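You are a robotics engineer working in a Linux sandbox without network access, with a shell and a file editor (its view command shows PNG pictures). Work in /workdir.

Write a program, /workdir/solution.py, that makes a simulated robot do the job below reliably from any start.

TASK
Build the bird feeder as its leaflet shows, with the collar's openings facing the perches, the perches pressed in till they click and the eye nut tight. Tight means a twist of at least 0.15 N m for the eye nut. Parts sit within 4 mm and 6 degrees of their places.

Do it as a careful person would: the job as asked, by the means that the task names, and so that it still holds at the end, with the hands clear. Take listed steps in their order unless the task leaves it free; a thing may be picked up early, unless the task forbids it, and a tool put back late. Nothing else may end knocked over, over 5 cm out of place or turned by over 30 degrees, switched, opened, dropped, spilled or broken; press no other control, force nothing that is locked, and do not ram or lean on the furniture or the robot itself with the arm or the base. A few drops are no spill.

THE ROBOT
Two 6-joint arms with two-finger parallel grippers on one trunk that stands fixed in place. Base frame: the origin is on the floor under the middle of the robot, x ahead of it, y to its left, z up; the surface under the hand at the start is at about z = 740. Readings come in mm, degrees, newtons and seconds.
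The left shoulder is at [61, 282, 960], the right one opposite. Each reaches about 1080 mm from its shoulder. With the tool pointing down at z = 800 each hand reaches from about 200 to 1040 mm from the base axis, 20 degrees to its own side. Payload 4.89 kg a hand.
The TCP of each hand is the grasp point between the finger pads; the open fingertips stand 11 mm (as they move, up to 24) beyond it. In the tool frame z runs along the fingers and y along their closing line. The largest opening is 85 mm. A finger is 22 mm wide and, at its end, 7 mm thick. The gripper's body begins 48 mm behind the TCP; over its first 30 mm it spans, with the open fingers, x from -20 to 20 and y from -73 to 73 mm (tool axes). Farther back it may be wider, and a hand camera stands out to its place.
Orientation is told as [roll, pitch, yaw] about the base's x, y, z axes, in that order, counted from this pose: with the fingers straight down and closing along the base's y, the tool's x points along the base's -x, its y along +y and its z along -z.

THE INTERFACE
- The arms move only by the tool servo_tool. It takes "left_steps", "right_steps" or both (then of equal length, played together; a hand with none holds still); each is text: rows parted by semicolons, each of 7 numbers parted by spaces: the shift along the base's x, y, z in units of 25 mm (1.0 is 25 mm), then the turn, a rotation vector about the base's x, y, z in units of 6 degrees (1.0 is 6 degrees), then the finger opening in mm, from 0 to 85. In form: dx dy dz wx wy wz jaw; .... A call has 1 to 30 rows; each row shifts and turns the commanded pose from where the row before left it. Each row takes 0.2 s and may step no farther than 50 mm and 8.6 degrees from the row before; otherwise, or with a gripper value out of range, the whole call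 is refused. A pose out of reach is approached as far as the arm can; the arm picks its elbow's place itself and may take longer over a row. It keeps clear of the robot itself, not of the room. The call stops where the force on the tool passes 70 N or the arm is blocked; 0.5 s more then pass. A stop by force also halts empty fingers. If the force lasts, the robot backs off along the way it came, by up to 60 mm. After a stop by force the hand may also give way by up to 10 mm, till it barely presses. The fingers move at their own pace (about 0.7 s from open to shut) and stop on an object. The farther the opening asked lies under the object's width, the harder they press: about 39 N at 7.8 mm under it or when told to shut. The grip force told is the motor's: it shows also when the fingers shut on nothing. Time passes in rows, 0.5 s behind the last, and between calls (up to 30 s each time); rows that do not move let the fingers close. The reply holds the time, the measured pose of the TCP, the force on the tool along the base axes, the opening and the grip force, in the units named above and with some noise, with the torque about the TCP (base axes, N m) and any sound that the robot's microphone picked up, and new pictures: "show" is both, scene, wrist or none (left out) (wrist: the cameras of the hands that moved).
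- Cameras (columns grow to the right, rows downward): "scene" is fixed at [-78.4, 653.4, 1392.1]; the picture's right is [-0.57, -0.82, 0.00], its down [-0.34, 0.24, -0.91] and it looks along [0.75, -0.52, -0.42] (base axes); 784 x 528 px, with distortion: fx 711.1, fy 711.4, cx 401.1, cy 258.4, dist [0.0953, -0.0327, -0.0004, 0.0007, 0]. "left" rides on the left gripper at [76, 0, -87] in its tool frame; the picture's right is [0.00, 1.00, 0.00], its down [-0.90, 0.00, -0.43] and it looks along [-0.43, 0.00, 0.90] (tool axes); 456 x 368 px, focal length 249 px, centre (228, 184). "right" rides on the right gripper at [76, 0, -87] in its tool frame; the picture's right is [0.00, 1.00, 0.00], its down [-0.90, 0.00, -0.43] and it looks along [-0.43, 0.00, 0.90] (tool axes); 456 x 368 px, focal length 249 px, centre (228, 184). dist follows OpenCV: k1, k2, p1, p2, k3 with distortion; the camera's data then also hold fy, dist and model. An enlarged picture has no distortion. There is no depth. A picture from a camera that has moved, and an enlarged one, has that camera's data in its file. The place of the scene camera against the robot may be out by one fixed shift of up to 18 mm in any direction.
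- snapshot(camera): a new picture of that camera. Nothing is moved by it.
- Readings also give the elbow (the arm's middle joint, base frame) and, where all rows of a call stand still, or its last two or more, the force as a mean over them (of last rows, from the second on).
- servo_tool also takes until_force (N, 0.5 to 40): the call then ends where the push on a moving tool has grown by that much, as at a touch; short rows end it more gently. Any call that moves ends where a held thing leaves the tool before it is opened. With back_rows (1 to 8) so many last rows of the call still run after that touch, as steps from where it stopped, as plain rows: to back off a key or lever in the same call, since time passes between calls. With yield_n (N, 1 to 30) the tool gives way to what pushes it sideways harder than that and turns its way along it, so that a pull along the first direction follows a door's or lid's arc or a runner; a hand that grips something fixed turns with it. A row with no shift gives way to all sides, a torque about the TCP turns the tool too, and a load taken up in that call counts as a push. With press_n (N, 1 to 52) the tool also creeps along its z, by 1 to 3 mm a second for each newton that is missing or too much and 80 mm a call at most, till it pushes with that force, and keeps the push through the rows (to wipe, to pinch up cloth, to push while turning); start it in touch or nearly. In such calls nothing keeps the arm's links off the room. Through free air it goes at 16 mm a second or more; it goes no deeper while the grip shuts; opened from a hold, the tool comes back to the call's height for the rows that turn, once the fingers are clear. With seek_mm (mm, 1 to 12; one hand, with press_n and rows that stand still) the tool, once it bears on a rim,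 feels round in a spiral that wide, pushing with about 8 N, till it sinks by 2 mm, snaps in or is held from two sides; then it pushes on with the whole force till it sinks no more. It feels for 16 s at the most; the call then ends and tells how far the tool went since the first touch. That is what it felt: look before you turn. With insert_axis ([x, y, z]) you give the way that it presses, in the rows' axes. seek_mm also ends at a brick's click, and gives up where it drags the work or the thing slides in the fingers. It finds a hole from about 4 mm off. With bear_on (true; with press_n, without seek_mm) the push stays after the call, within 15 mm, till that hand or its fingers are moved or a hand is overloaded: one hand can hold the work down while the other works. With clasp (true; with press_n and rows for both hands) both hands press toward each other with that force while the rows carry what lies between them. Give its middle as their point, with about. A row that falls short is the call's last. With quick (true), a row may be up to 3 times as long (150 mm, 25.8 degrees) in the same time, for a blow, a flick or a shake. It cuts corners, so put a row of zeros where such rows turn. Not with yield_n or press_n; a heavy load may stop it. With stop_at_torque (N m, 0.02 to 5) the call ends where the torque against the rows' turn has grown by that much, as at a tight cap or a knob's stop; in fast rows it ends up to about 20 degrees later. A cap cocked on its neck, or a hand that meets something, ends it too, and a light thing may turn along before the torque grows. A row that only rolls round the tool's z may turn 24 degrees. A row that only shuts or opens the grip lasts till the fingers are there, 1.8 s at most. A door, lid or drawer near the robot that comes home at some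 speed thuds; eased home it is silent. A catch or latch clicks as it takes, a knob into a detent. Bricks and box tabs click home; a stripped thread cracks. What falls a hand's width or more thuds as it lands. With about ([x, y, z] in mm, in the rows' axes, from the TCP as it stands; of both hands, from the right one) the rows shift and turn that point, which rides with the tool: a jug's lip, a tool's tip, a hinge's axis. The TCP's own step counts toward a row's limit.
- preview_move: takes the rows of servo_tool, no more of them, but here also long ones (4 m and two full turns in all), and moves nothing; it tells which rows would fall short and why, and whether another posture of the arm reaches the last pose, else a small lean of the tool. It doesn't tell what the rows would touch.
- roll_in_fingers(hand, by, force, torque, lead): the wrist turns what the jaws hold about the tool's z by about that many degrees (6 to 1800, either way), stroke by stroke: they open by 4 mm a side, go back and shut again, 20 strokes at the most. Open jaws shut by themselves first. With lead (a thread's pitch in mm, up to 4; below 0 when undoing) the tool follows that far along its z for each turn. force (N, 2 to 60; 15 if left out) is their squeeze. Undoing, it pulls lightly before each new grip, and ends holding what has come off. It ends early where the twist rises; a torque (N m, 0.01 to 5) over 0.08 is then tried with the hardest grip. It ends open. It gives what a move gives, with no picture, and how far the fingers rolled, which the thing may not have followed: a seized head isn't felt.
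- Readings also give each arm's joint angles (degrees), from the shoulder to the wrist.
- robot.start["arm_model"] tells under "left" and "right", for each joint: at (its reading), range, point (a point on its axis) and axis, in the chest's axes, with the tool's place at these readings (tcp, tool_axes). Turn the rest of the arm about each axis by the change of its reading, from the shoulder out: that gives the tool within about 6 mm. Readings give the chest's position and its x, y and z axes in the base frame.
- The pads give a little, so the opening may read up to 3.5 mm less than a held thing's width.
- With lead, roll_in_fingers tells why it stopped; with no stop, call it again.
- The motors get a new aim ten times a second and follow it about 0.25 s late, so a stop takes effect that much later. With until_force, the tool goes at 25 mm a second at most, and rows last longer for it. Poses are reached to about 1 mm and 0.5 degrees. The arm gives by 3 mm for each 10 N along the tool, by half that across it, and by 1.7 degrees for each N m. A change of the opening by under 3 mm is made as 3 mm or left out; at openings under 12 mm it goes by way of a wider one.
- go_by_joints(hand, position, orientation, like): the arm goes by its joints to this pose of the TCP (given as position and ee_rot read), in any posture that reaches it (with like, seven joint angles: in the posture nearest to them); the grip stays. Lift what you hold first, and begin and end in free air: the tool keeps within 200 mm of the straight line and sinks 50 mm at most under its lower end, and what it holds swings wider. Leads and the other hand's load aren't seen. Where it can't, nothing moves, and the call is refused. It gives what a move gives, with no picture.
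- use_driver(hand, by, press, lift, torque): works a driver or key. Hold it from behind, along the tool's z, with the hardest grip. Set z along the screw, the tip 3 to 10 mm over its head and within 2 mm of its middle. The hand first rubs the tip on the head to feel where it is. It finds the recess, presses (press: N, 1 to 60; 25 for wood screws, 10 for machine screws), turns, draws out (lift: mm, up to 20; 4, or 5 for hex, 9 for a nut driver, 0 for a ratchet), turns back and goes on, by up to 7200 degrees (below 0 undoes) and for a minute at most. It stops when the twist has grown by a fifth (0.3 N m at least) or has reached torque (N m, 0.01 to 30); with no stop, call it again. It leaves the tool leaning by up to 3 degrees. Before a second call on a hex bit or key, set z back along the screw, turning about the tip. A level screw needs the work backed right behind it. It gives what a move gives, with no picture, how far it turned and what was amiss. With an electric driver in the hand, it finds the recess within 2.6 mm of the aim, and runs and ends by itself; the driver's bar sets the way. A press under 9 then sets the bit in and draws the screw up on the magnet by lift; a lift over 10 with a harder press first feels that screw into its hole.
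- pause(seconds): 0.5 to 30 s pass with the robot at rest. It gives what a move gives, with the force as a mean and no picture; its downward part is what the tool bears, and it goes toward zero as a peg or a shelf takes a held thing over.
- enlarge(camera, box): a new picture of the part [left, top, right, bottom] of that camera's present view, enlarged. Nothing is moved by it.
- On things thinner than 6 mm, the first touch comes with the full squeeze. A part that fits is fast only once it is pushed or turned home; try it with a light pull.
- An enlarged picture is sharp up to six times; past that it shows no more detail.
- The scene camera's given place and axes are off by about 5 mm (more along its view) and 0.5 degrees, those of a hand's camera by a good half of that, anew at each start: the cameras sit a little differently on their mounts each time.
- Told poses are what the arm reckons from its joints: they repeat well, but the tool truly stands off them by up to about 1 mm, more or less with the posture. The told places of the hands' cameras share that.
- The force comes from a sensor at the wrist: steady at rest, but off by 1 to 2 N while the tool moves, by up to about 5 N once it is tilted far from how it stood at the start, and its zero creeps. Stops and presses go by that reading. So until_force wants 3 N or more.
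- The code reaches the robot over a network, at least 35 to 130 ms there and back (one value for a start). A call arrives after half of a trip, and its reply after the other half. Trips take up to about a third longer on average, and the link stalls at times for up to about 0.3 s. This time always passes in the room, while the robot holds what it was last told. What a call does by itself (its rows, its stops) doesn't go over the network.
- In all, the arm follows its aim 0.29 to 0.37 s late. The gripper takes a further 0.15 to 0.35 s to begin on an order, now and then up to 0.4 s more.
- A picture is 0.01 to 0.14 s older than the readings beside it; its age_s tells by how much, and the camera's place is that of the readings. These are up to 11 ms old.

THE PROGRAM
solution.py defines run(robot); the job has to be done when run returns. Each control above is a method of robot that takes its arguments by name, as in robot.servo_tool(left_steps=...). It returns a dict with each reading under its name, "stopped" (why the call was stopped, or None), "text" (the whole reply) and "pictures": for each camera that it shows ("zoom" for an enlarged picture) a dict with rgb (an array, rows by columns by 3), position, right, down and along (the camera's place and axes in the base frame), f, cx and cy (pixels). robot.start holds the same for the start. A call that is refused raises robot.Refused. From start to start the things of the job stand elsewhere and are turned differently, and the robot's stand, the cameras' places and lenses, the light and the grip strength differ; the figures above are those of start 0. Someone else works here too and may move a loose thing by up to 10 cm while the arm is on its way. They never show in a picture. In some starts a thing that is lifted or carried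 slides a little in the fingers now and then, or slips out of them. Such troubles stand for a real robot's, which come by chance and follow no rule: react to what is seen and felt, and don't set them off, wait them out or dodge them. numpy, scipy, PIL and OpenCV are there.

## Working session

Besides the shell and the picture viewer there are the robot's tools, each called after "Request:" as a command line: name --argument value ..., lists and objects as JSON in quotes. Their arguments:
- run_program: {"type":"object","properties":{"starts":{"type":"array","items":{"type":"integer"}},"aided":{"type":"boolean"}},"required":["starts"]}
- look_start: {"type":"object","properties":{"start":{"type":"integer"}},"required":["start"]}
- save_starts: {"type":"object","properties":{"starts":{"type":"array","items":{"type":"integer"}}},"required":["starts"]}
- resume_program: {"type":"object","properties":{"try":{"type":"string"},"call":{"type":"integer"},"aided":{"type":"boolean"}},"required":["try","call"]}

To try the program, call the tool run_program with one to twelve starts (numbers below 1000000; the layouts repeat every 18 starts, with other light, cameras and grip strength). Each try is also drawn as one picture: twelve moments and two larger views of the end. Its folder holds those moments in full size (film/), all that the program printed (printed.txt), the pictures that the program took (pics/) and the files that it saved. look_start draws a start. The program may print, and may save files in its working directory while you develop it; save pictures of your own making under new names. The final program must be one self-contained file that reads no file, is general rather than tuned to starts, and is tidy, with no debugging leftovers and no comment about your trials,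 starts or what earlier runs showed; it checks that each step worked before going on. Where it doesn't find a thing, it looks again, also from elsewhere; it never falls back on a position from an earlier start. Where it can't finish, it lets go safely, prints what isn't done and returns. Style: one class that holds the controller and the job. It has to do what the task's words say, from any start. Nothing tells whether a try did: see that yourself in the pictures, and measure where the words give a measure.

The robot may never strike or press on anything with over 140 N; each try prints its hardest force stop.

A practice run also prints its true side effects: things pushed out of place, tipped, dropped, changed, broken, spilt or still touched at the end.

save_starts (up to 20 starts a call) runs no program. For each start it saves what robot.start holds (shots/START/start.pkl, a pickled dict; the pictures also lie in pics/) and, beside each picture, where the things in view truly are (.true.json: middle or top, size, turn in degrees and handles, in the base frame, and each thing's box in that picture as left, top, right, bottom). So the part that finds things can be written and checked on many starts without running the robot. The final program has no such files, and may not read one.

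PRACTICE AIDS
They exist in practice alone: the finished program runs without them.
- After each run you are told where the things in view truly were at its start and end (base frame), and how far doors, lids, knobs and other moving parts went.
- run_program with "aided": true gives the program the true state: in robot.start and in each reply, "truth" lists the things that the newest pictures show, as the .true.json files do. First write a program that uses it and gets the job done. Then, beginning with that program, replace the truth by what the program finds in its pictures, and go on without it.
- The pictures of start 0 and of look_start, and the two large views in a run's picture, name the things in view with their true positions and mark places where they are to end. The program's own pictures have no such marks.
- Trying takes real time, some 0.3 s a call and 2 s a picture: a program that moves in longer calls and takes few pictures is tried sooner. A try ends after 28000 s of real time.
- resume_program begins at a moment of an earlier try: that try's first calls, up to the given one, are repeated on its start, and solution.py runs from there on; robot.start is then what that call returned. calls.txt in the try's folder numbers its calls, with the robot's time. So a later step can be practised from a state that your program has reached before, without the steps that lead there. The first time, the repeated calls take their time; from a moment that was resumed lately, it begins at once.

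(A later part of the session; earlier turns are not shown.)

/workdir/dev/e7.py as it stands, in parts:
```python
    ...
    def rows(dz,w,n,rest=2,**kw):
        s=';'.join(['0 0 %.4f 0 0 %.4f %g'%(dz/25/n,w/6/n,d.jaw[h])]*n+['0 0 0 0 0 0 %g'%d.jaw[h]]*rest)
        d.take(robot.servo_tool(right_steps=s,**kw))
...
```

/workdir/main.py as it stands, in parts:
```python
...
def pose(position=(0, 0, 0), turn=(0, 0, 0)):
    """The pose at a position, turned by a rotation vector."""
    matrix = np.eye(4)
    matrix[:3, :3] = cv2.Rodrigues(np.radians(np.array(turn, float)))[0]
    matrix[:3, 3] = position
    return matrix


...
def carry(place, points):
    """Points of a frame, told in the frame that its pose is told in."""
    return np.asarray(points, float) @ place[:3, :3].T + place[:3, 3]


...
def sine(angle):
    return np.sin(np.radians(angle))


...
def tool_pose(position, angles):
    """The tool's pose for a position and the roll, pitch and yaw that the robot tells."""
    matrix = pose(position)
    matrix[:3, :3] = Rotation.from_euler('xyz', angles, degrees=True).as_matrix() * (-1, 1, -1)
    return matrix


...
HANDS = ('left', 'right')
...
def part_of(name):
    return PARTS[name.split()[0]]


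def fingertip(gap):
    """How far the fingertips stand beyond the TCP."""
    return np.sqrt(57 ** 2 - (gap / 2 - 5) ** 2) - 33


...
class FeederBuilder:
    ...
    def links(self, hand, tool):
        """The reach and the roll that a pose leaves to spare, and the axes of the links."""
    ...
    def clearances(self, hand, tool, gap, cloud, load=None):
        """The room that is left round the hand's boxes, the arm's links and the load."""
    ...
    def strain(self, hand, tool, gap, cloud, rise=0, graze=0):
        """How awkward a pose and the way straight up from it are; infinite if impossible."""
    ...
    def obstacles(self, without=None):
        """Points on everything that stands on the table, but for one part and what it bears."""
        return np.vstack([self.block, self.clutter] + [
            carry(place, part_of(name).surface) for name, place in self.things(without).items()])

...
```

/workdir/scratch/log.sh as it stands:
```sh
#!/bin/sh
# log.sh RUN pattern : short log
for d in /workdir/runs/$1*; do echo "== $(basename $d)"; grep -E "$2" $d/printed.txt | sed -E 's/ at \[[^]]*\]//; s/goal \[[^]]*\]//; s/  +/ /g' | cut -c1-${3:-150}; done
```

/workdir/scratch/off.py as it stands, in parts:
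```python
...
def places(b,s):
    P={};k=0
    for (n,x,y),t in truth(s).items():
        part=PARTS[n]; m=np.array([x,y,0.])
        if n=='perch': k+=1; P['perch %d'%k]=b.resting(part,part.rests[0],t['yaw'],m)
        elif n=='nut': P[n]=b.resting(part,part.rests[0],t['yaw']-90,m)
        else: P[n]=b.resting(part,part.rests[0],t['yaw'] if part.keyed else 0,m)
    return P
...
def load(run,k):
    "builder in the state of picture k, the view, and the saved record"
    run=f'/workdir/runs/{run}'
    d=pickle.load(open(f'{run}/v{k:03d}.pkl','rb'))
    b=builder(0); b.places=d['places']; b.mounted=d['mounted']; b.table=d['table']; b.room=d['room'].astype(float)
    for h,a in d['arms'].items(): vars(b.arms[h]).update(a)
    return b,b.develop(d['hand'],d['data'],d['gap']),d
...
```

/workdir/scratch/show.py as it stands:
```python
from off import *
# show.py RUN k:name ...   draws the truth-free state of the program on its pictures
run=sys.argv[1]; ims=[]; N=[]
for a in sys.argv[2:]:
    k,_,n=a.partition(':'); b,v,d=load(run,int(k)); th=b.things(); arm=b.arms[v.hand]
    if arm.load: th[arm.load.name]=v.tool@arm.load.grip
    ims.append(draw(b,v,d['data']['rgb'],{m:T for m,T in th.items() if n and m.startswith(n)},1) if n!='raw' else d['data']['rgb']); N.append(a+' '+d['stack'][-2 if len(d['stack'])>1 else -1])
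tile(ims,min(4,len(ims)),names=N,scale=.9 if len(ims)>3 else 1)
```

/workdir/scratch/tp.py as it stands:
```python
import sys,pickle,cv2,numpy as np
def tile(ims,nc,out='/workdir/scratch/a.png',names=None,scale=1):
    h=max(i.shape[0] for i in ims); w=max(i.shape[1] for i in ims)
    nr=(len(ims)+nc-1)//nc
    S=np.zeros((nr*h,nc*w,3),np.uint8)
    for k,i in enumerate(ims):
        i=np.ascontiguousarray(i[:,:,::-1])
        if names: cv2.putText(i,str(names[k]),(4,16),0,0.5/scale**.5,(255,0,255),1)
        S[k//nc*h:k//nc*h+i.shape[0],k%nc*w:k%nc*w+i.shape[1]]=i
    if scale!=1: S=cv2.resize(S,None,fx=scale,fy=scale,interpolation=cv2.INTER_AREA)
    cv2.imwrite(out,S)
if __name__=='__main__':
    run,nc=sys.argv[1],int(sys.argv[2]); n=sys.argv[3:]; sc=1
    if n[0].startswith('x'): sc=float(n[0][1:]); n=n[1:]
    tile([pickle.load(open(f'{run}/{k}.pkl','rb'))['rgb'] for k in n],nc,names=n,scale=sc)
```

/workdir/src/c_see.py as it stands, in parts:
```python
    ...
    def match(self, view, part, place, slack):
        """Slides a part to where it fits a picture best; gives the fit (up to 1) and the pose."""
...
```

```bash
cd /workdir/scratch; ./log.sh 025 'Trouble|Not done|BUG|SLID' 130; awk '/Fitted the roof/{p=1} p' ../runs/025_start206/printed.txt | grep -v '^ *\.$' | sed -E 's/  +/ /g' | cut -c1-170 | head -50
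```

```text
== 025_start200
 SLID 10.2 nut yaw -81.1 tilt 104.1
== 025_start201
== 025_start202
== 025_start203
 SLID 1.9 cone yaw -0.0 tilt 0.4
Trouble: the perch 2 does not go in.
== 025_start204
== 025_start205
Trouble: the dish does not look as expected.
Trouble: the dish is not where it was.
== 025_start206
Trouble: the cone slipped out of the fingers.
Trouble: the cone is not in its place.
Trouble: the arms find no way to fit the nut.
Trouble: the arms find no way to fit the nut.
Trouble: the nut slipped out of the fingers.
Trouble: the arms find no way to fit the nut.
Trouble: the arms find no way to fit the nut.
Trouble: the arms find no way to fit the nut.
Trouble: the arms find no way to fit the nut.
Trouble: the arms find no way to fit the nut.
Trouble: the arms find no way to fit the nut.
Trouble: the arms find no way to fit the nut.
Not done: nut
== 025_start207
 SLID 2.5 nut yaw -102.9 tilt 106.9
== 025_start208
 SLID 1.0 roof yaw -0.0 tilt 0.2
 SLID 2.3 nut yaw -122.6 tilt 107.5
== 025_start209
Trouble: the cone slipped out of the fingers.
 SLID 2.0 perch yaw 21.4 tilt 0.3
== 025_start210
== 025_start211
Fitted the roof.
 v103 measure/fit_resting fit 0.89 moved [ 1.2 0.7 -3.3] nut at [996. -70.2 745.8] yaw -158.0 tilt 108.5
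 v104 measure/fit_resting fit 0.90 moved [ 0.1 -0. -3.4] nut at [996.2 -70.2 745.6] yaw -157.6 tilt 108.7
 MEASURED right nut at [996.2 -70.2 745.6] yaw -157.6 tilt 108.7
Trouble: the arms find no way to fit the nut.
 at call 349 picture 105 ['mount', 'fetch']
 MEASURED right dish at [833.1 -51.2 829.1] yaw -77.7 tilt 0.0
 v107 measure/fit_resting fit 0.93 moved [-0.1 0.1 -3.5] nut at [996.1 -70.2 745.6] yaw -157.7 tilt 108.5
 v108 measure/fit_resting fit 0.90 moved [ 0.1 0.1 -3.7] nut at [996.3 -70.1 745.3] yaw -157.7 tilt 108.7
 MEASURED right nut at [996.3 -70.1 745.3] yaw -157.7 tilt 108.7
Trouble: the arms find no way to fit the nut.
 at call 363 picture 109 ['mount', 'fetch']
 MEASURED right dish at [833.2 -51.3 828.9] yaw -77.7 tilt 0.0
 v111 measure/fit_resting fit 0.90 moved [-0.3 -0.3 -3.4] nut at [995.9 -70.4 745.7] yaw -158.0 tilt 108.6
 v112 measure/fit_resting fit 0.81 moved [-1.1 -0.6 -1.7] nut at [994.7 -71. 747.9] yaw -159.7 tilt 107.0
 MEASURED right nut at [994.7 -71. 747.9] yaw -159.7 tilt 107.0
 MEASURED right dish at [833. -51.2 828.8] yaw -77.7 tilt 0.0
TAKE dish right cost 0.5 [ 0. -30. 15.] goal [810. -20. 740.] call 381 t 647.8
 v114 take/take fit 0.98 moved [-0.3 0.2 0. ] dish at [832.7 -51. 828.8] yaw -78.9 tilt 0.0
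 lower [804.2 -21.6] short -0.1 [ 0.8 -0.7 -3.3]
 MEASURED right dish at [810.6 -21.5 828.9] yaw -77.7 tilt 0.0
 v117 measure/fit_resting fit 0.90 moved [ 1.2 0.7 -3.6] nut at [995.8 -70.3 745.6] yaw -157.8 tilt 108.3
 v118 measure/fit_resting fit 0.81 moved [-1.2 -0.6 -1.7] nut at [994.4 -71. 748. ] yaw -159.6 tilt 106.9
 MEASURED right nut at [994.4 -71. 748. ] yaw -159.6 tilt 106.9
TAKE nut right cost 7.2 [ 0. -36. 20.4] goal [750. 110. 740.] call 402 t 677.9
 v119 take/take fit 0.82 moved [ 0.7 0.3 -0.4] nut at [995.2 -70.8 747.5] yaw -159.3 tilt 107.2
 v120 GRIP [0.62, 0.68, 0.66, 0.65, 0.67, 0.94, 0.41, 0.41, 0.55, 0.4, 0.54, 0.18, 0.23, 0.19, 0.21, 0.28, 0.25, 0.25, 0.19, 0.25, 0.17] gap 24.6 nut at [994.2 -71.1 766.
 STOPPED stopped in row 5 (right hand): the held thing left the tool; the commanded pose is now the measured one
Trouble: the nut slipped out of the fingers.
 at call 411 picture 121 ['mount', 'fetch', 'set_down', 'travel', 'move', 'check_hold']
 MEASURED right dish at [810.3 -21.6 828.9] yaw -77.7 tilt 0.0
 v123 measure/fit_resting fit 0.95 moved [ 2. 1.7 -2.2] nut at [1072.4 -61.4 747.8] yaw -21.5 tilt 105.9
 v126 EXAMINED 0.93 rest 0 14s nut at [1072. -61. 747.9] yaw -20.9 tilt 105.9
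 MEASURED right nut at [1072. -61. 747.9] yaw -20.9 tilt 105.9
Trouble: the arms find no way to fit the nut.
 at call 427 picture 127 ['mount', 'fetch']
 MEASURED right dish at [810.5 -21.3 829. ] yaw -77.7 tilt 0.0
 v129 measure/fit_resting fit 0.97 moved [ 1. 2.5 -2.9] nut at [1072.1 -60.1 747.3] yaw -21.7 tilt 105.1
 v132 EXAMINED 0.96 rest 0 14s nut at [1071.4 -61.2 748.4] yaw -20.7 tilt 105.7
 MEASURED right nut at [1071.4 -61.2 748.4] yaw -20.7 tilt 105.7
Trouble: the arms find no way to fit the nut.
 at call 442 picture 133 ['mount', 'fetch']
 MEASURED right dish at [810.6 -21.6 828.9] yaw -77.7 tilt 0.0
 v135 measure/fit_resting fit 0.92 moved [ 1.2 0.4 -1.6] nut at [1071.6 -61.4 748.4] yaw -22.0 tilt 105.9
 v138 EXAMINED 0.94 rest 0 17s nut at [1072.5 -60.9 747.3] yaw -21.0 tilt 105.7
 MEASURED right nut at [1072.5 -60.9 747.3] yaw -21.0 tilt 105.7
Trouble: the arms find no way to fit the nut.
 at call 456 picture 139 ['mount', 'fetch']
 MEASURED right dish at [810.6 -21.7 829.2] yaw -77.7 tilt 0.0
 v141 measure/fit_resting fit 0.91 moved [-0.1 0.2 -1.8] nut at [1071.4 -61.3 748.2] yaw -21.9 tilt 105.9
```

View /workdir/runs/025_start206/film.png

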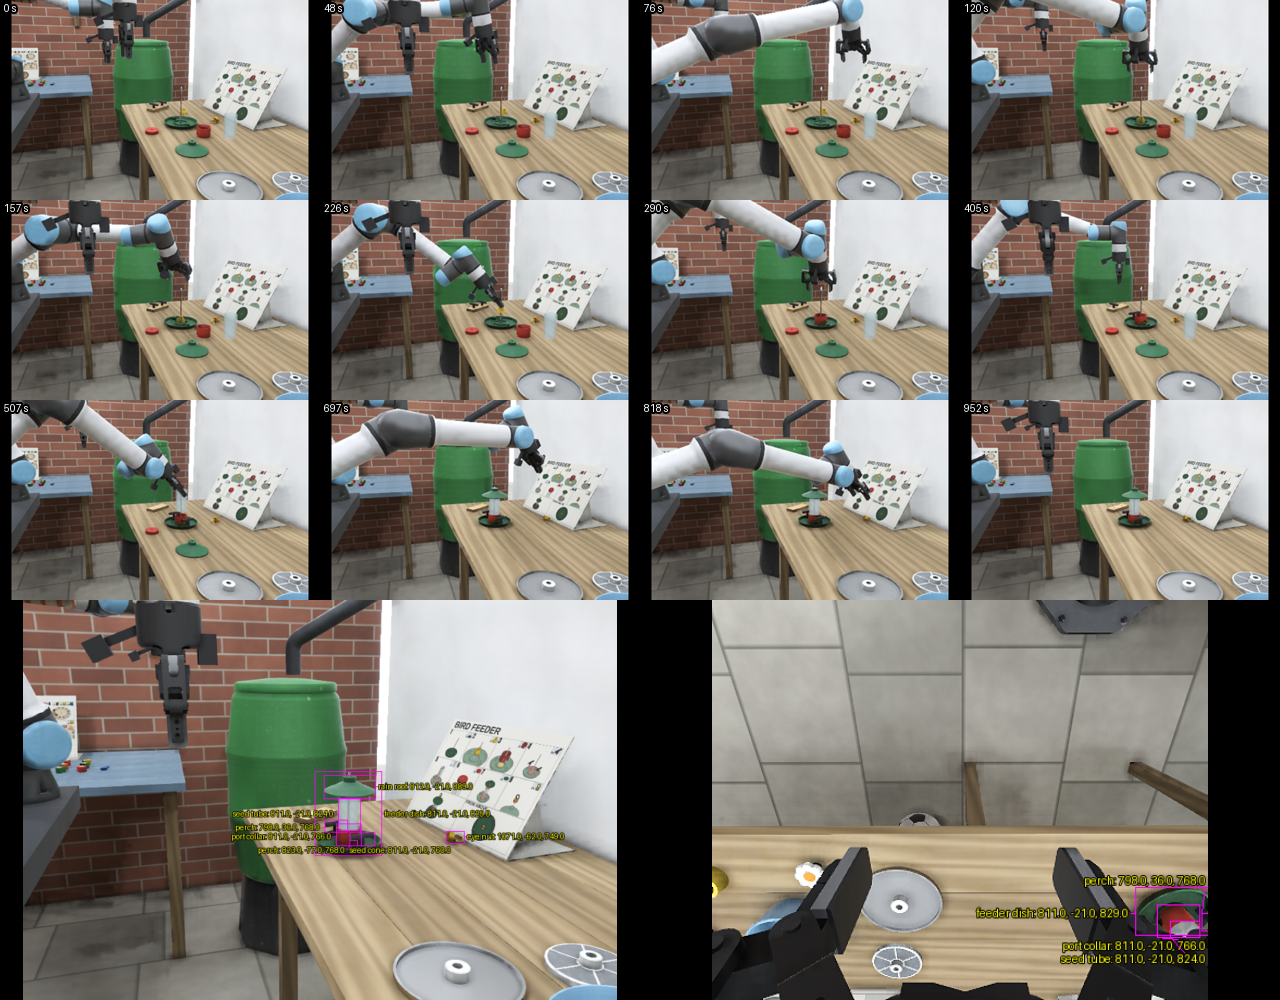

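```bash
cd /workdir/scratch; python3 t_why.py 025_start206 126 nut; python3 t_why.py 025_start206 104 nut;  grep -A1 'v120 GRIP' ../runs/025_start206/printed.txt | cut -c1-260; grep -m3 -E 'calib|MEASURED . *nut' ../runs/025_start206/printed.txt; grep -m3 'nut at' ../runs/025_start206/printed.txt; python3 show.py 025_start206 103:nut 104:nut 119:nut 120:raw 124:nut 122:raw
```

```text
[1071.93  -60.96  747.95] tilt 106 bar z 0.37 False {'dish': array([810., -22.]), 'nut': array([1053.,  -56.]), 'cone': array([811., -21.]), 'collar': array([811., -22.]), 'perch 1': array([798.,  35.]), 'perch 2': array([823., -79.]), 'tube': array([810., -21.]), 'top': array([810., -22.]), 'roof': array([811., -22.])}
None 4s
[996.23 -70.19 745.63] tilt 109 bar z -0.22 False {'dish': array([833., -51.]), 'nut': array([1015.,  -64.]), 'cone': array([833., -51.]), 'collar': array([833., -51.]), 'perch 1': array([820.,   5.]), 'perch 2': array([ 845., -108.]), 'tube': array([833., -51.]), 'top': array([833., -51.]), 'roof': array([833., -51.])}
  -6.3 right (0, 0, 7) 49 [  0. -36.  22.] 6 [ 3.2 17.9  1.8] inf
  -6.3 right (0, 0, 7) 36 [  0. -36.  22.] 6 [ 1.6 16.3  1.8] inf
  -6.9 right (0, 0, 7) 40 [  0. -36.  22.] 4 [ 4.9 19.6  4.7] inf
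  -6.9 right (0, 0, 7) 31 [  0. -36.  22.] 4 [ 4.1 18.8  4.7] inf
  -9.2 right (0, 0, 7) 40 [  0. -36.  22.] 4 [ 7.8 22.5  7.5] inf
  -9.2 right (0, 0, 7) 31 [  0. -36.  22.] 4 [ 6.9 21.6  7.5] inf
None 3s
   v120 GRIP [0.62, 0.68, 0.66, 0.65, 0.67, 0.94, 0.41, 0.41, 0.55, 0.4, 0.54, 0.18, 0.23, 0.19, 0.21, 0.28, 0.25, 0.25, 0.19, 0.25, 0.17] gap 24.6 nut at [994.2 -71.1 766. ] yaw -159.6 tilt 106.9
   STOPPED stopped in row 5 (right hand): the held thing left the tool; the commanded pose is now the measured one
   v010 calibrate/calibrate fit 0.95 moved [1.5 1.7 0.7] dish at [831.8 -50.8 829.7] yaw -77.3 tilt 0.1
   v010 calibrate/calibrate fit 0.95 moved [0.  0.1 0. ] dish at [831.8 -50.8 829. ] yaw -77.3 tilt 0.1
calib left [0.7 3.4 1.5] [0.26, 0.09, 0.02] table 740.0
   v017 measure/fit_resting fit 0.94 moved [ 1.8 -0.2 -2.9] nut at [996.2 -70.8 746. ] yaw -156.8 tilt 108.9
   v018 measure/fit_resting fit 0.82 moved [-1.1 -0.1 -2.3] nut at [994.9 -71.  747.4] yaw -158.3 tilt 106.8
   MEASURED right nut at [994.9 -71.  747.4] yaw -158.3 tilt 106.8
```

View /workdir/scratch/a.png

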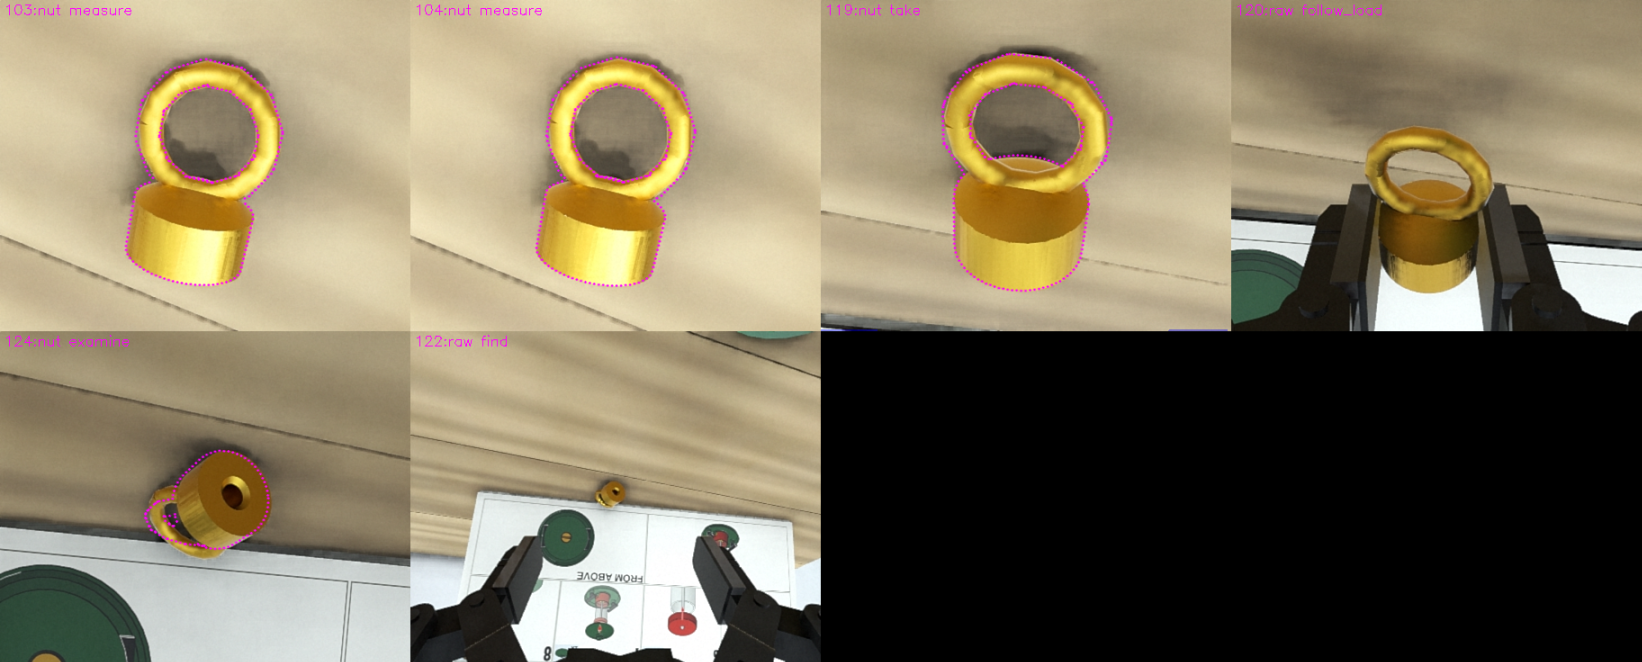

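```bash
cd /workdir/scratch; awk '/Fitted the perch 1/{p=1} p{print} /Fitted the perch 2/{exit}' ../runs/025_start203/printed.txt | sed -E 's/  +/ /g' | cut -c1-150 | awk '/lower/{n++; if(n>4 && n<28) next} {print}' | head -40; echo; grep -B8 -A8 -m1 'Trouble' ../runs/025_start205/printed.txt | sed -E 's/  +/ /g' | cut -c1-150; grep -B3 -A5 'dish is not where' ../runs/025_start205/printed.txt | sed -E 's/  +/ /g' | cut -c1-150
```

```text
Fitted the perch 1.
 v053 measure/fit_resting fit 0.99 moved [ 0.8 -0.5 -1.4] perch at [926.2 205.4 762.6] yaw 7.6 tilt 0.0
 v054 measure/fit_resting fit 0.95 moved [-0.3 -0. -0.4] perch at [925.9 205.4 763.6] yaw 7.6 tilt 0.0
 MEASURED left perch at [925.9 205.4 763.6] yaw 7.6 tilt 0.0
TAKE perch 2 left cost 3.9 [ -0. -38. -82.4] goal [ 855.1 -145.9 750.8] call 159 t 284.4
 v055 take/take fit 0.80 moved [ 0.1 -0.6 -0.7] perch at [926.1 204.8 762.9] yaw 7.6 tilt 0.1
 v056 GRIP [0.96] gap 14.0 perch at [926.9 205.3 780.8] yaw 7.6 tilt 0.0
 v057 GRIP [0.9] gap 14.0 perch at [ 855.8 -145.6 811.8] yaw 90.3 tilt 0.3
 lower [ 844.5 -146. ] short 7.1 [ 1.7 1.6 -0.6]
 lower [ 843.1 -146. ] short 5.5 [ 1.8 1.3 -1.3]
 lower [ 845.9 -146. ] short 7.7 [ 1.5 1.6 -0.7]
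 lower [ 843.8 -144.8] short 5.6 [ 1.6 2. -1.3]
 lower [ 847.3 -143.6] short 8.4 [ 2.3 1.1 -0.5]
 lower [ 847.3 -148.4] short 8.6 [ 2.3 1.2 -0.5]
 lower [ 839.6 -144.8] short 8.4 [ 1.6 1.1 -0.2]
 lower [ 839.6 -147.2] short 8.1 [ 2.4 1.2 -0.2]
Trouble: the perch 2 does not go in.
 at call 263 picture 59 ['mount', 'insert', 'feel_in']
 lower [888.4 280.5] short -0.8 [ 1. -0.8 -1.2]
 MEASURED right dish at [853.6 -88.1 829.1] yaw -90.1 tilt 0.0
 v061 measure/fit_resting fit 0.99 moved [ 1.2 -0.3 -6.3] perch at [889.3 272.2 757.7] yaw 7.8 tilt 0.0
 v062 measure/fit_resting fit 0.96 moved [ 0.1 0. -6.8] perch at [889.4 272.2 757.2] yaw 7.9 tilt 0.0
 MEASURED left perch at [889.4 272.2 757.2] yaw 7.9 tilt 0.0
TAKE perch 2 left cost 5.0 [ 0. -30. -82.1] goal [925.9 205.4 746. ] call 284 t 485.4
 v063 take/take fit 0.95 moved [-0. -1. -0.7] perch at [889.4 271.2 756.5] yaw 7.9 tilt 0.2
 v064 GRIP [0.97] gap 14.0 perch at [889.4 272.3 775.4] yaw 7.9 tilt 0.0
 lower [917.7 205.3] short -0.8 [1. 0.7 0.6]
 v066 measure/fit_resting fit 0.85 moved [ 3.3 0.1 -3.8] perch at [929.2 206.7 760.2] yaw 90.0 tilt 0.0
 v067 measure/fit_resting fit 0.94 moved [-2. 0.1 -1.3] perch at [927.3 206.7 762.7] yaw 90.0 tilt 0.0
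 MEASURED left perch at [927.3 206.7 762.7] yaw 90.0 tilt 0.0
TAKE perch 2 left cost 2.7 [ -0. -38. -0.] goal [ 853.5 -146.1 751.1] call 303 t 516.5
 v068 take/take fit 0.79 moved [ 0.7 -0.4 0.1] perch at [928. 206.4 762.9] yaw 90.0 tilt 0.1
 v069 GRIP [0.97] gap 14.0 perch at [927.3 206.3 780.6] yaw 90.0 tilt 0.0
 v070 GRIP [0.87] gap 14.0 perch at [ 853.3 -145.7 811.4] yaw 90.0 tilt 0.0
 lower [ 845. -145.2] short -1.1 [2.3 1. 2.8]
 v075 inspect agree [0.98, 0.98, 0.98, 0.97]
 INSPECT left [58.1 0. 9.9] rel yaw -0.1 perch at [ 855.4 -144.7 768.2] yaw 90.1 tilt 0.9
 lower [ 848.7 -144.4] short 1.6 [1.4 0. 0.2]
 HEARD snap call 337
 CLICK at [-0.2, 9.5]

calib right [ 1.5 2.5 -3.4] [-0.3, 0.13, 0.13] table 740.0
 v017 measure/fit_resting fit 0.92 moved [ 3.4 0.3 -5.9] nut at [ 928.4 -348.6 743.5] yaw -103.8 tilt 107.7
 v018 measure/fit_resting fit 0.88 moved [-1.6 0.4 -2. ] nut at [ 926.8 -348.4 747.4] yaw -103.2 tilt 107.5
 MEASURED right nut at [ 926.8 -348.4 747.4] yaw -103.2 tilt 107.5
 MEASURED right dish at [ 915. -180.4 829. ] yaw -16.5 tilt 0.0
TAKE dish right cost 0.6 [ 0. -30. 15.] goal [ 880. -170. 740.] call 47 t 78.8
 v021 take/take fit 0.97 moved [ 0. 0.1 -0.1] dish at [ 915. -180.4 828.9] yaw -16.7 tilt 0.1
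 lower [ 874. -171.6] short -0.2 [ 0.6 1.2 -2.2]
Trouble: the dish does not look as expected.
 at call 62 picture 24 ['place_dish', 'measure', 'measure']
 v025 measure/fit_resting fit 0.99 moved [ 1. 0.8 -1.3] cone at [690.7 -47.6 752.7] yaw -0.0 tilt 0.0
 MEASURED right cone at [690.7 -47.6 752.7] yaw -0.0 tilt 0.0
TAKE cone right cost 2.8 [ 0. -38. 30.] goal [ 861.4 -191.7 746. ] call 67 t 134.2
 v026 take/take fit 0.99 moved [0.6 0.4 0.1] cone at [691.4 -47.2 752.8] yaw -0.4 tilt 0.0
 v027 GRIP [0.94] gap 18.0 cone at [691. -48.2 770.4] yaw -0.0 tilt 0.0
 v028 GRIP [0.95] gap 18.0 cone at [ 861.4 -192.1 956.6] yaw 14.8 tilt 0.4
Trouble: the dish is not where it was.
 v026 take/take fit 0.99 moved [0.6 0.4 0.1] cone at [691.4 -47.2 752.8] yaw -0.4 tilt 0.0
 v027 GRIP [0.94] gap 18.0 cone at [691. -48.2 770.4] yaw -0.0 tilt 0.0
 v028 GRIP [0.95] gap 18.0 cone at [ 861.4 -192.1 956.6] yaw 14.8 tilt 0.4
Trouble: the dish is not where it was.
 at call 79 picture 31 ['mount', 'insert', 'follow_dish']
 lower [681.4 -55. ] short -1.3 [1.2 2.1 0. ]
 MEASURED right dish at [ 826.6 -234.2 829. ] yaw -18.9 tilt 0.0
 v034 measure/fit_resting fit 0.98 moved [ 0.6 0.3 -1.5] cone at [689.8 -50. 752.5] yaw 0.2 tilt 0.0
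 MEASURED right cone at [689.8 -50. 752.5] yaw 0.2 tilt 0.0
```

```bash
cd /workdir/scratch; awk '/Fitted the perch 1/{p=1} p{print} /does not go in/{exit}' ../runs/025_start203/printed.txt | grep lower | sed -E 's/ +/ /g; s/lower//; s/short//' | tr -d '[]' | awk '{printf "(%.1f %.1f %.1f) ", $1-844.5,$2+146,$3}'; echo; python3 show.py 025_start205 22:dish 23:dish 29:dish 32:dish 33:dish 30:raw; cp a.png b.png; python3 show.py 025_start203 57:raw 58:dish 70:raw 71:dish
```

```text
(0.0 0.0 7.1) (-1.4 0.0 5.5) (1.4 0.0 7.7) (-0.7 1.2 5.6) (-0.7 -1.2 5.6) (0.7 1.2 7.5) (0.7 -1.2 7.1) (-2.1 1.2 8.4) (-2.1 -1.2 7.7) (2.1 1.2 8.2) (2.1 -1.2 8.0) (-2.8 0.0 7.3) (2.8 0.0 8.1) (0.0 2.4 7.9) (0.0 -2.4 7.6) (-1.4 2.4 7.4) (-1.4 -2.4 7.7) (1.4 2.4 7.5) (1.4 -2.4 8.1) (-3.5 1.2 8.2) (3.5 -1.2 8.5) (-3.5 -1.2 8.3) (3.5 1.2 8.5) (-4.2 0.0 8.5) (4.2 0.0 8.5) (-2.8 2.4 8.5) (-2.8 -2.4 8.3) (2.8 2.4 8.4) (2.8 -2.4 8.6) (-4.9 1.2 8.4) (-4.9 -1.2 8.1) 
```

View /workdir/scratch/b.png

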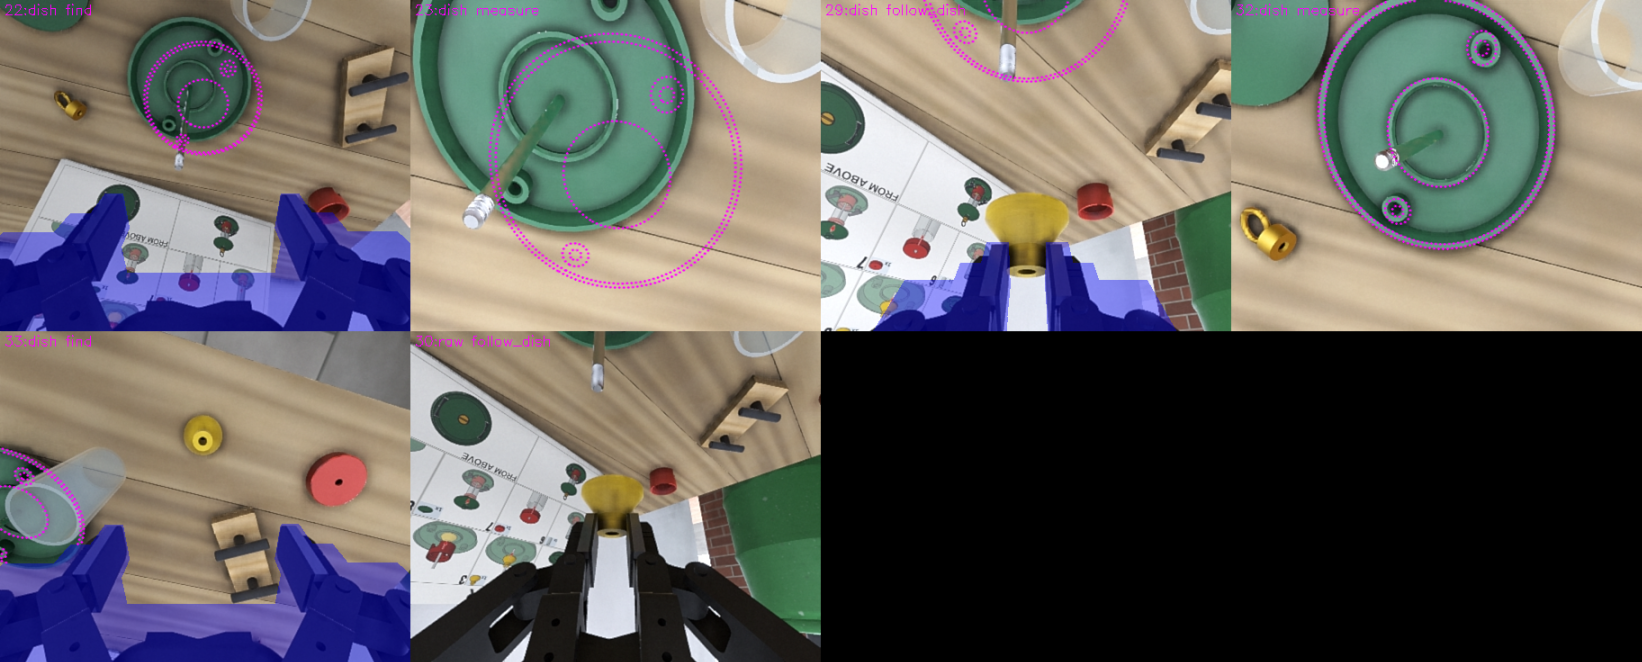

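View /workdir/scratch/a.png

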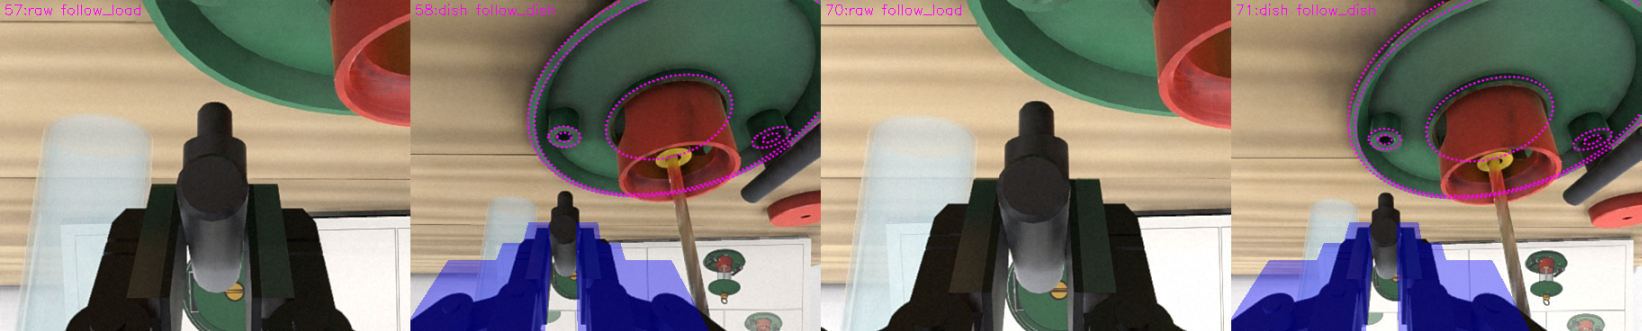

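```bash
cd /workdir/scratch; python3 - <<'E'
import re,glob,collections
seqs=collections.defaultdict(list)
for f in sorted(glob.glob('/workdir/runs/02[0-9]_*/printed.txt')+glob.glob('/workdir/runs/018_*/printed.txt')):
    name=None; cur=None
    for l in open(f):
        m=re.match(r'TAKE (\w+)',l)
        if m: name=m.group(1); cur=None; grips=0
        if 'GRIP' in l: grips+=1
        m=re.match(r'\s+lower \[.*?\] short (\S+)',l)
        if m and grips>=2:
            if cur is None: cur=[]; seqs[name].append((f.split('/')[3],cur))
            cur.append(float(m.group(1)))
        elif cur is not None: name=None; grips=0; cur=None
for n,S in seqs.items():
    print(n,len(S),'first try',sum(len(s)==1 for _,s in S))
    for r,s in S:
        if len(s)>1: print('   ',r,len(s),s[:12])
E
```

```text
cone 55 first try 46
    020_start22 2 [167.9, -1.3]
    020_start23 2 [167.3, -0.9]
    020_start29 2 [168.8, -0.4]
    021_start37 3 [167.8, 165.7, -0.3]
    022_start102 2 [153.3, -1.4]
    025_start200 9 [168.7, 167.0, 170.6, 168.6, 166.2, 168.4, 167.6, 167.7, -0.9]
    025_start201 5 [168.1, 168.2, 168.4, 168.3, -0.8]
    025_start207 2 [166.6, -0.9]
    025_start208 2 [167.5, -1.0]
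collar 64 first try 47
    020_start27 5 [2.4, 1.9, 3.2, 3.1, -0.5]
    021_start37 7 [4.0, 4.7, 2.1, 4.4, 3.6, 1.7, 1.8]
    021_start41 5 [1.7, 1.5, 1.7, 2.0, -0.3]
    022_start100 7 [2.2, 3.3, 1.9, 3.6, 3.6, 3.2, 1.1]
    022_start102 5 [2.7, 2.0, 3.7, 3.4, -0.3]
    022_start103 3 [2.2, 3.7, 1.4]
    022_start107 3 [2.2, 3.4, -0.5]
    022_start109 7 [2.7, 2.3, 4.5, 2.4, 2.9, 3.9, 3.9]
    023_start55 4 [1.7, 2.4, 2.4, 1.1]
    023_start58 3 [1.9, 2.2, -0.1]
    023_start62 7 [2.3, 2.9, 1.8, 3.7, 2.6, 3.3, 1.9]
    023_start63 7 [2.6, 2.3, 3.3, 3.5, 1.6, 3.3, 0.5]
    024_start72 3 [1.6, 4.0, 1.2]
    025_start200 5 [2.2, 2.3, 2.2, 2.8, -0.5]
    025_start201 5 [2.1, 1.8, 4.1, 2.9, 1.2]
    025_start207 2 [2.2, -0.7]
    025_start208 2 [2.3, -0.3]
perch 116 first try 89
    020_start21 7 [3.4, 4.3, 2.2, 3.0, 2.8, 3.0, 3.2]
    020_start22 5 [6.8, 5.0, 6.5, 6.9, -0.7]
    020_start26 7 [5.9, 5.6, 4.1, 5.7, 4.8, 5.7, -2.5]
    020_start27 3 [7.4, 7.3, -1.5]
    020_start27 4 [5.4, 5.8, 7.6, -0.7]
    020_start29 4 [6.5, 6.5, 7.1, -1.1]
    020_start35 3 [6.0, 7.6, -1.2]
    020_start35 8 [7.2, 6.7, 8.1, 6.8, 6.9, 7.2, 8.2, -0.3]
    021_start30 2 [5.4, -1.9]
    022_start103 2 [4.7, -1.6]
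    022_start107 4 [5.4, 5.8, 5.8, -1.6]
    022_start109 6 [6.9, 7.1, 6.3, 4.9, 7.0, -0.9]
    022_start111 3 [5.9, 8.0, -0.6]
    023_start58 2 [6.4, 0.8]
    023_start59 2 [6.2, 0.2]
    023_start60 2 [6.9, -0.4]
    023_start63 3 [7.0, 8.2, -0.4]
    024_start68 2 [4.3, -3.1]
    024_start70 3 [5.6, 6.5, -2.1]
    024_start71 2 [6.5, 0.4]
    024_start72 2 [6.0, -0.5]
    024_start73 2 [2.1, -1.9]
    024_start74 2 [5.2, -1.0]
    024_start77 3 [7.1, 8.1, -0.7]
    024_start77 2 [7.1, 0.9]
    025_start203 31 [7.1, 5.5, 7.7, 5.6, 5.6, 7.5, 7.1, 8.4, 7.7, 8.2, 8.0, 7.3]
    025_start209 2 [6.5, -1.3]
tube 41 first try 33
    021_start44 2 [11.0, -0.7]
    022_start100 3 [11.1, 11.3, -0.4]
    022_start103 7 [3.6, 3.5, 3.4, 3.4, 3.6, 3.4, 3.5]
    022_start109 2 [11.5, -0.4]
    022_start111 2 [10.8, -1.1]
    025_start200 8 [12.1, 1.8, 1.8, 1.7, 1.7, 1.7, 1.7, 1.7]
    025_start201 2 [11.6, -0.4]
    025_start203 2 [11.2, -0.6]
top 38 first try 26
    020_start22 3 [4.8, 3.5, -0.5]
    020_start34 2 [3.8, -0.4]
    022_start100 2 [5.0, -1.5]
    022_start102 2 [4.7, -1.5]
    022_start103 3 [5.0, 4.6, -0.9]
    022_start109 2 [25.4, -0.9]
    022_start111 6 [39.1, 38.8, 40.4, 39.0, 5.4, -1.4]
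    025_start200 3 [6.9, 6.7, -1.3]
    025_start201 2 [6.9, -1.4]
    025_start203 2 [5.0, -1.7]
    025_start207 3 [4.5, 4.6, -1.7]
    025_start208 5 [4.7, 5.1, 6.6, 5.9, -1.3]
roof 37 first try 35
    022_start100 2 [32.7, -1.5]
    025_start209 2 [32.7, -1.6]
nut 35 first try 34
    022_start103 5 [1.7, 2.0, 2.1, 2.4, -0.3]
```

```bash
cd /workdir/scratch; cat > t_far.py <<'E'
from off import *
run,k,name=sys.argv[1],int(sys.argv[2]),sys.argv[3].replace('_',' '); part=part_of(name)
b,_,d=load(run,k+1); b.block=d['block']; b.clutter=d['clutter']
for a in b.arms.values(): a.load=None
place=b.places[name]; m=carry(place,part.middle); cloud=b.obstacles(name); rows=[]
C=b.clutter; near=C[np.linalg.norm(C[:,:2]-m[:2],axis=1)<35]; print(m, len(near), near[:6].round().tolist())
for hand,yaw,lean in itertools.product(HANDS,range(-60,61,10),(30,36,44,50,55)):
    tool=tool_pose((*m[:2],740+3+11*sine(lean)),(0,-lean,yaw))@pose((0,0,-fingertip(25)))
    r=b.links(hand,tool)[:2]; c=b.clearances(hand,tool,70,cloud)
    rows.append((r[0],hand,yaw,lean,c.min().round(1),c.argmin(),b.strain(hand,tool,70,cloud,30)))
for r in sorted(rows,key=lambda r:-r[0])[:14]: print('%.0f'%r[0],*r[1:])
E
python3 t_far.py 025_start206 126 nut; grep -h -E 'RESULT .* FAILED' ../runs/02[34]_*/printed.txt | cut -c1-110 | sort | head -60; grep -h HEARD ../runs/025_*/printed.txt ../runs/022_*/printed.txt | awk '{$NF="";$(NF-1)="";print}' | sort | uniq -c
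```

```text
[1071.93  -60.96  747.95] 0 []
17 right 20 55 -13.1 6 inf
16 right 30 55 -13.1 6 inf
14 right 20 50 -0.8 6 inf
13 right 10 55 -26.3 9 inf
12 right 30 50 -0.8 6 inf
10 right 10 50 -25.7 9 inf
8 right 40 55 -13.1 6 inf
6 right 20 44 5.0 9 5.321613216287765
5 right 40 50 -0.8 6 inf
4 right 30 44 7.8 0 inf
3 right 0 55 -49.2 9 inf
2 right 10 44 -24.4 9 inf
0 right 0 50 -50.8 9 inf
-3 right 40 44 7.8 0 inf
RESULT collar FAILED [([367.0, 1417.0, 29.0], 88, 1583)] pics 39-114 500s
RESULT collar FAILED [([788.0, -130.0, 760.0], 180, 106)] pics 60-109 201s
RESULT collar FAILED [([805.0, 11.0, 760.0], 180, 140)] pics 44-80 140s
RESULT collar FAILED undropped pics 80-122 181s
RESULT cone FAILED [([639.0, 339.0, 13.0], 112, 509)] pics 24-117 473s
RESULT cone FAILED [([696.0, -3.0, 753.0], 112, 180)] pics 19-103 521s
RESULT cone FAILED [([753.0, -338.0, 753.0], 112, 139)] pics 19-60 208s
RESULT cone FAILED [([756.0, 81.0, 753.0], 112, 94)] pics 24-90 482s
RESULT cone FAILED [([765.0, -180.0, 753.0], 112, 112)] pics 24-80 322s
RESULT cone FAILED [([770.0, 84.0, 753.0], 112, 224)] pics 24-83 408s
RESULT cone FAILED [([789.0, 8.0, 753.0], 112, 116)] pics 24-80 308s
RESULT cone FAILED [([822.0, -230.0, 761.0], 3, 52)] pics 19-60 168s
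RESULT cone FAILED [([849.0, 115.0, 753.0], 112, 200)] pics 19-63 303s
RESULT cone FAILED [([867.0, -119.0, 759.0], 112, 54)] pics 24-63 225s
RESULT cone FAILED [([906.0, 115.0, 753.0], 112, 238)] pics 24-87 431s
RESULT cone FAILED [([960.0, -4.0, 753.0], 112, 237)] pics 19-69 332s
RESULT cone FAILED undropped pics 24-78 381s
RESULT nut FAILED None pics 288-332 204s
RESULT nut FAILED [([1237.0, -500.0, 21.0], 0, 483)] pics 338-400 291s
RESULT nut FAILED [([822.0, -261.0, 759.0], 90, 45)] pics 248-294 313s
RESULT nut FAILED [([839.0, -188.0, 806.0], 18, 20)] pics 428-482 301s
RESULT nut FAILED undropped pics 311-323 31s
RESULT perch 1 FAILED [([789.0, 222.0, 763.0], 90, 274)] pics 53-106 391s
RESULT perch 1 FAILED [([837.0, -133.0, 764.0], 0, 60), ([859.0, 59.0, 764.0], 0, 249)] pics 97-131 246s
RESULT perch 2 FAILED [([682.0, 87.0, 747.0], 90, 164), ([561.0, -312.0, 7.0], 90, 383)] pics 106-181 467s
RESULT perch 2 FAILED [([765.0, -399.0, 747.0], 90, 228)] pics 131-172 255s
RESULT perch 2 FAILED [([850.0, 132.0, 747.0], 90, 221)] pics 188-244 355s
RESULT perch 2 FAILED [([859.0, -60.0, 768.0], 0, 56), ([782.0, 173.0, 764.0], 0, 300)] pics 179-221 246s
RESULT perch 2 FAILED undropped pics 158-193 265s
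RESULT roof FAILED [([820.0, -308.0, 783.0], 26, 81)] pics 182-215 162s
RESULT roof FAILED [([858.0, -88.0, 762.0], 145, 122)] pics 279-311 222s
RESULT top FAILED None pics 215-268 233s
RESULT top FAILED None pics 221-274 246s
RESULT top FAILED [([882.0, 121.0, 756.0], 159, 97)] pics 218-279 460s
RESULT tube FAILED None pics 141-175 160s
RESULT tube FAILED [([1020.0, -63.0, 765.0], 90, 167)] pics 182-216 199s
RESULT tube FAILED [([1025.0, -150.0, 765.0], 90, 253)] pics 181-337 1098s
RESULT tube FAILED [([1054.0, -124.0, 792.0], 47, 206)] pics 244-299 293s
RESULT tube FAILED [([1056.0, -96.0, 25.0], 90, 264)] pics 181-215 132s
RESULT tube FAILED [([1065.0, -293.0, 764.0], 90, 248)] pics 168-279 818s
RESULT tube FAILED [([522.0, 81.0, 25.0], 90, 374)] pics 193-275 417s
RESULT tube FAILED [([704.0, -20.0, 765.0], 90, 133)] pics 129-203 595s
RESULT tube FAILED [([707.0, -80.0, 765.0], 90, 180)] pics 151-185 131s
RESULT tube FAILED [([742.0, -192.0, 774.0], 102, 112)] pics 172-207 126s
RESULT tube FAILED [([755.0, -149.0, 790.0], 0, 128)] pics 137-290 1145s
RESULT tube FAILED [([766.0, -119.0, 765.0], 90, 159)] pics 185-218 127s
RESULT tube FAILED [([827.0, -268.0, 765.0], 90, 154)] pics 221-350 854s
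RESULT tube FAILED [([910.0, -191.0, 776.0], 104, 99)] pics 174-207 135s
RESULT tube FAILED [([938.0, -436.0, 765.0], 90, 370)] pics 144-292 972s
RESULT tube FAILED [([947.0, -271.0, 765.0], 90, 204)] pics 155-189 133s
RESULT tube FAILED [([978.0, -212.0, 765.0], 90, 142)] pics 168-313 1000s
     48 HEARD snap  
      4 HEARD thud  
```

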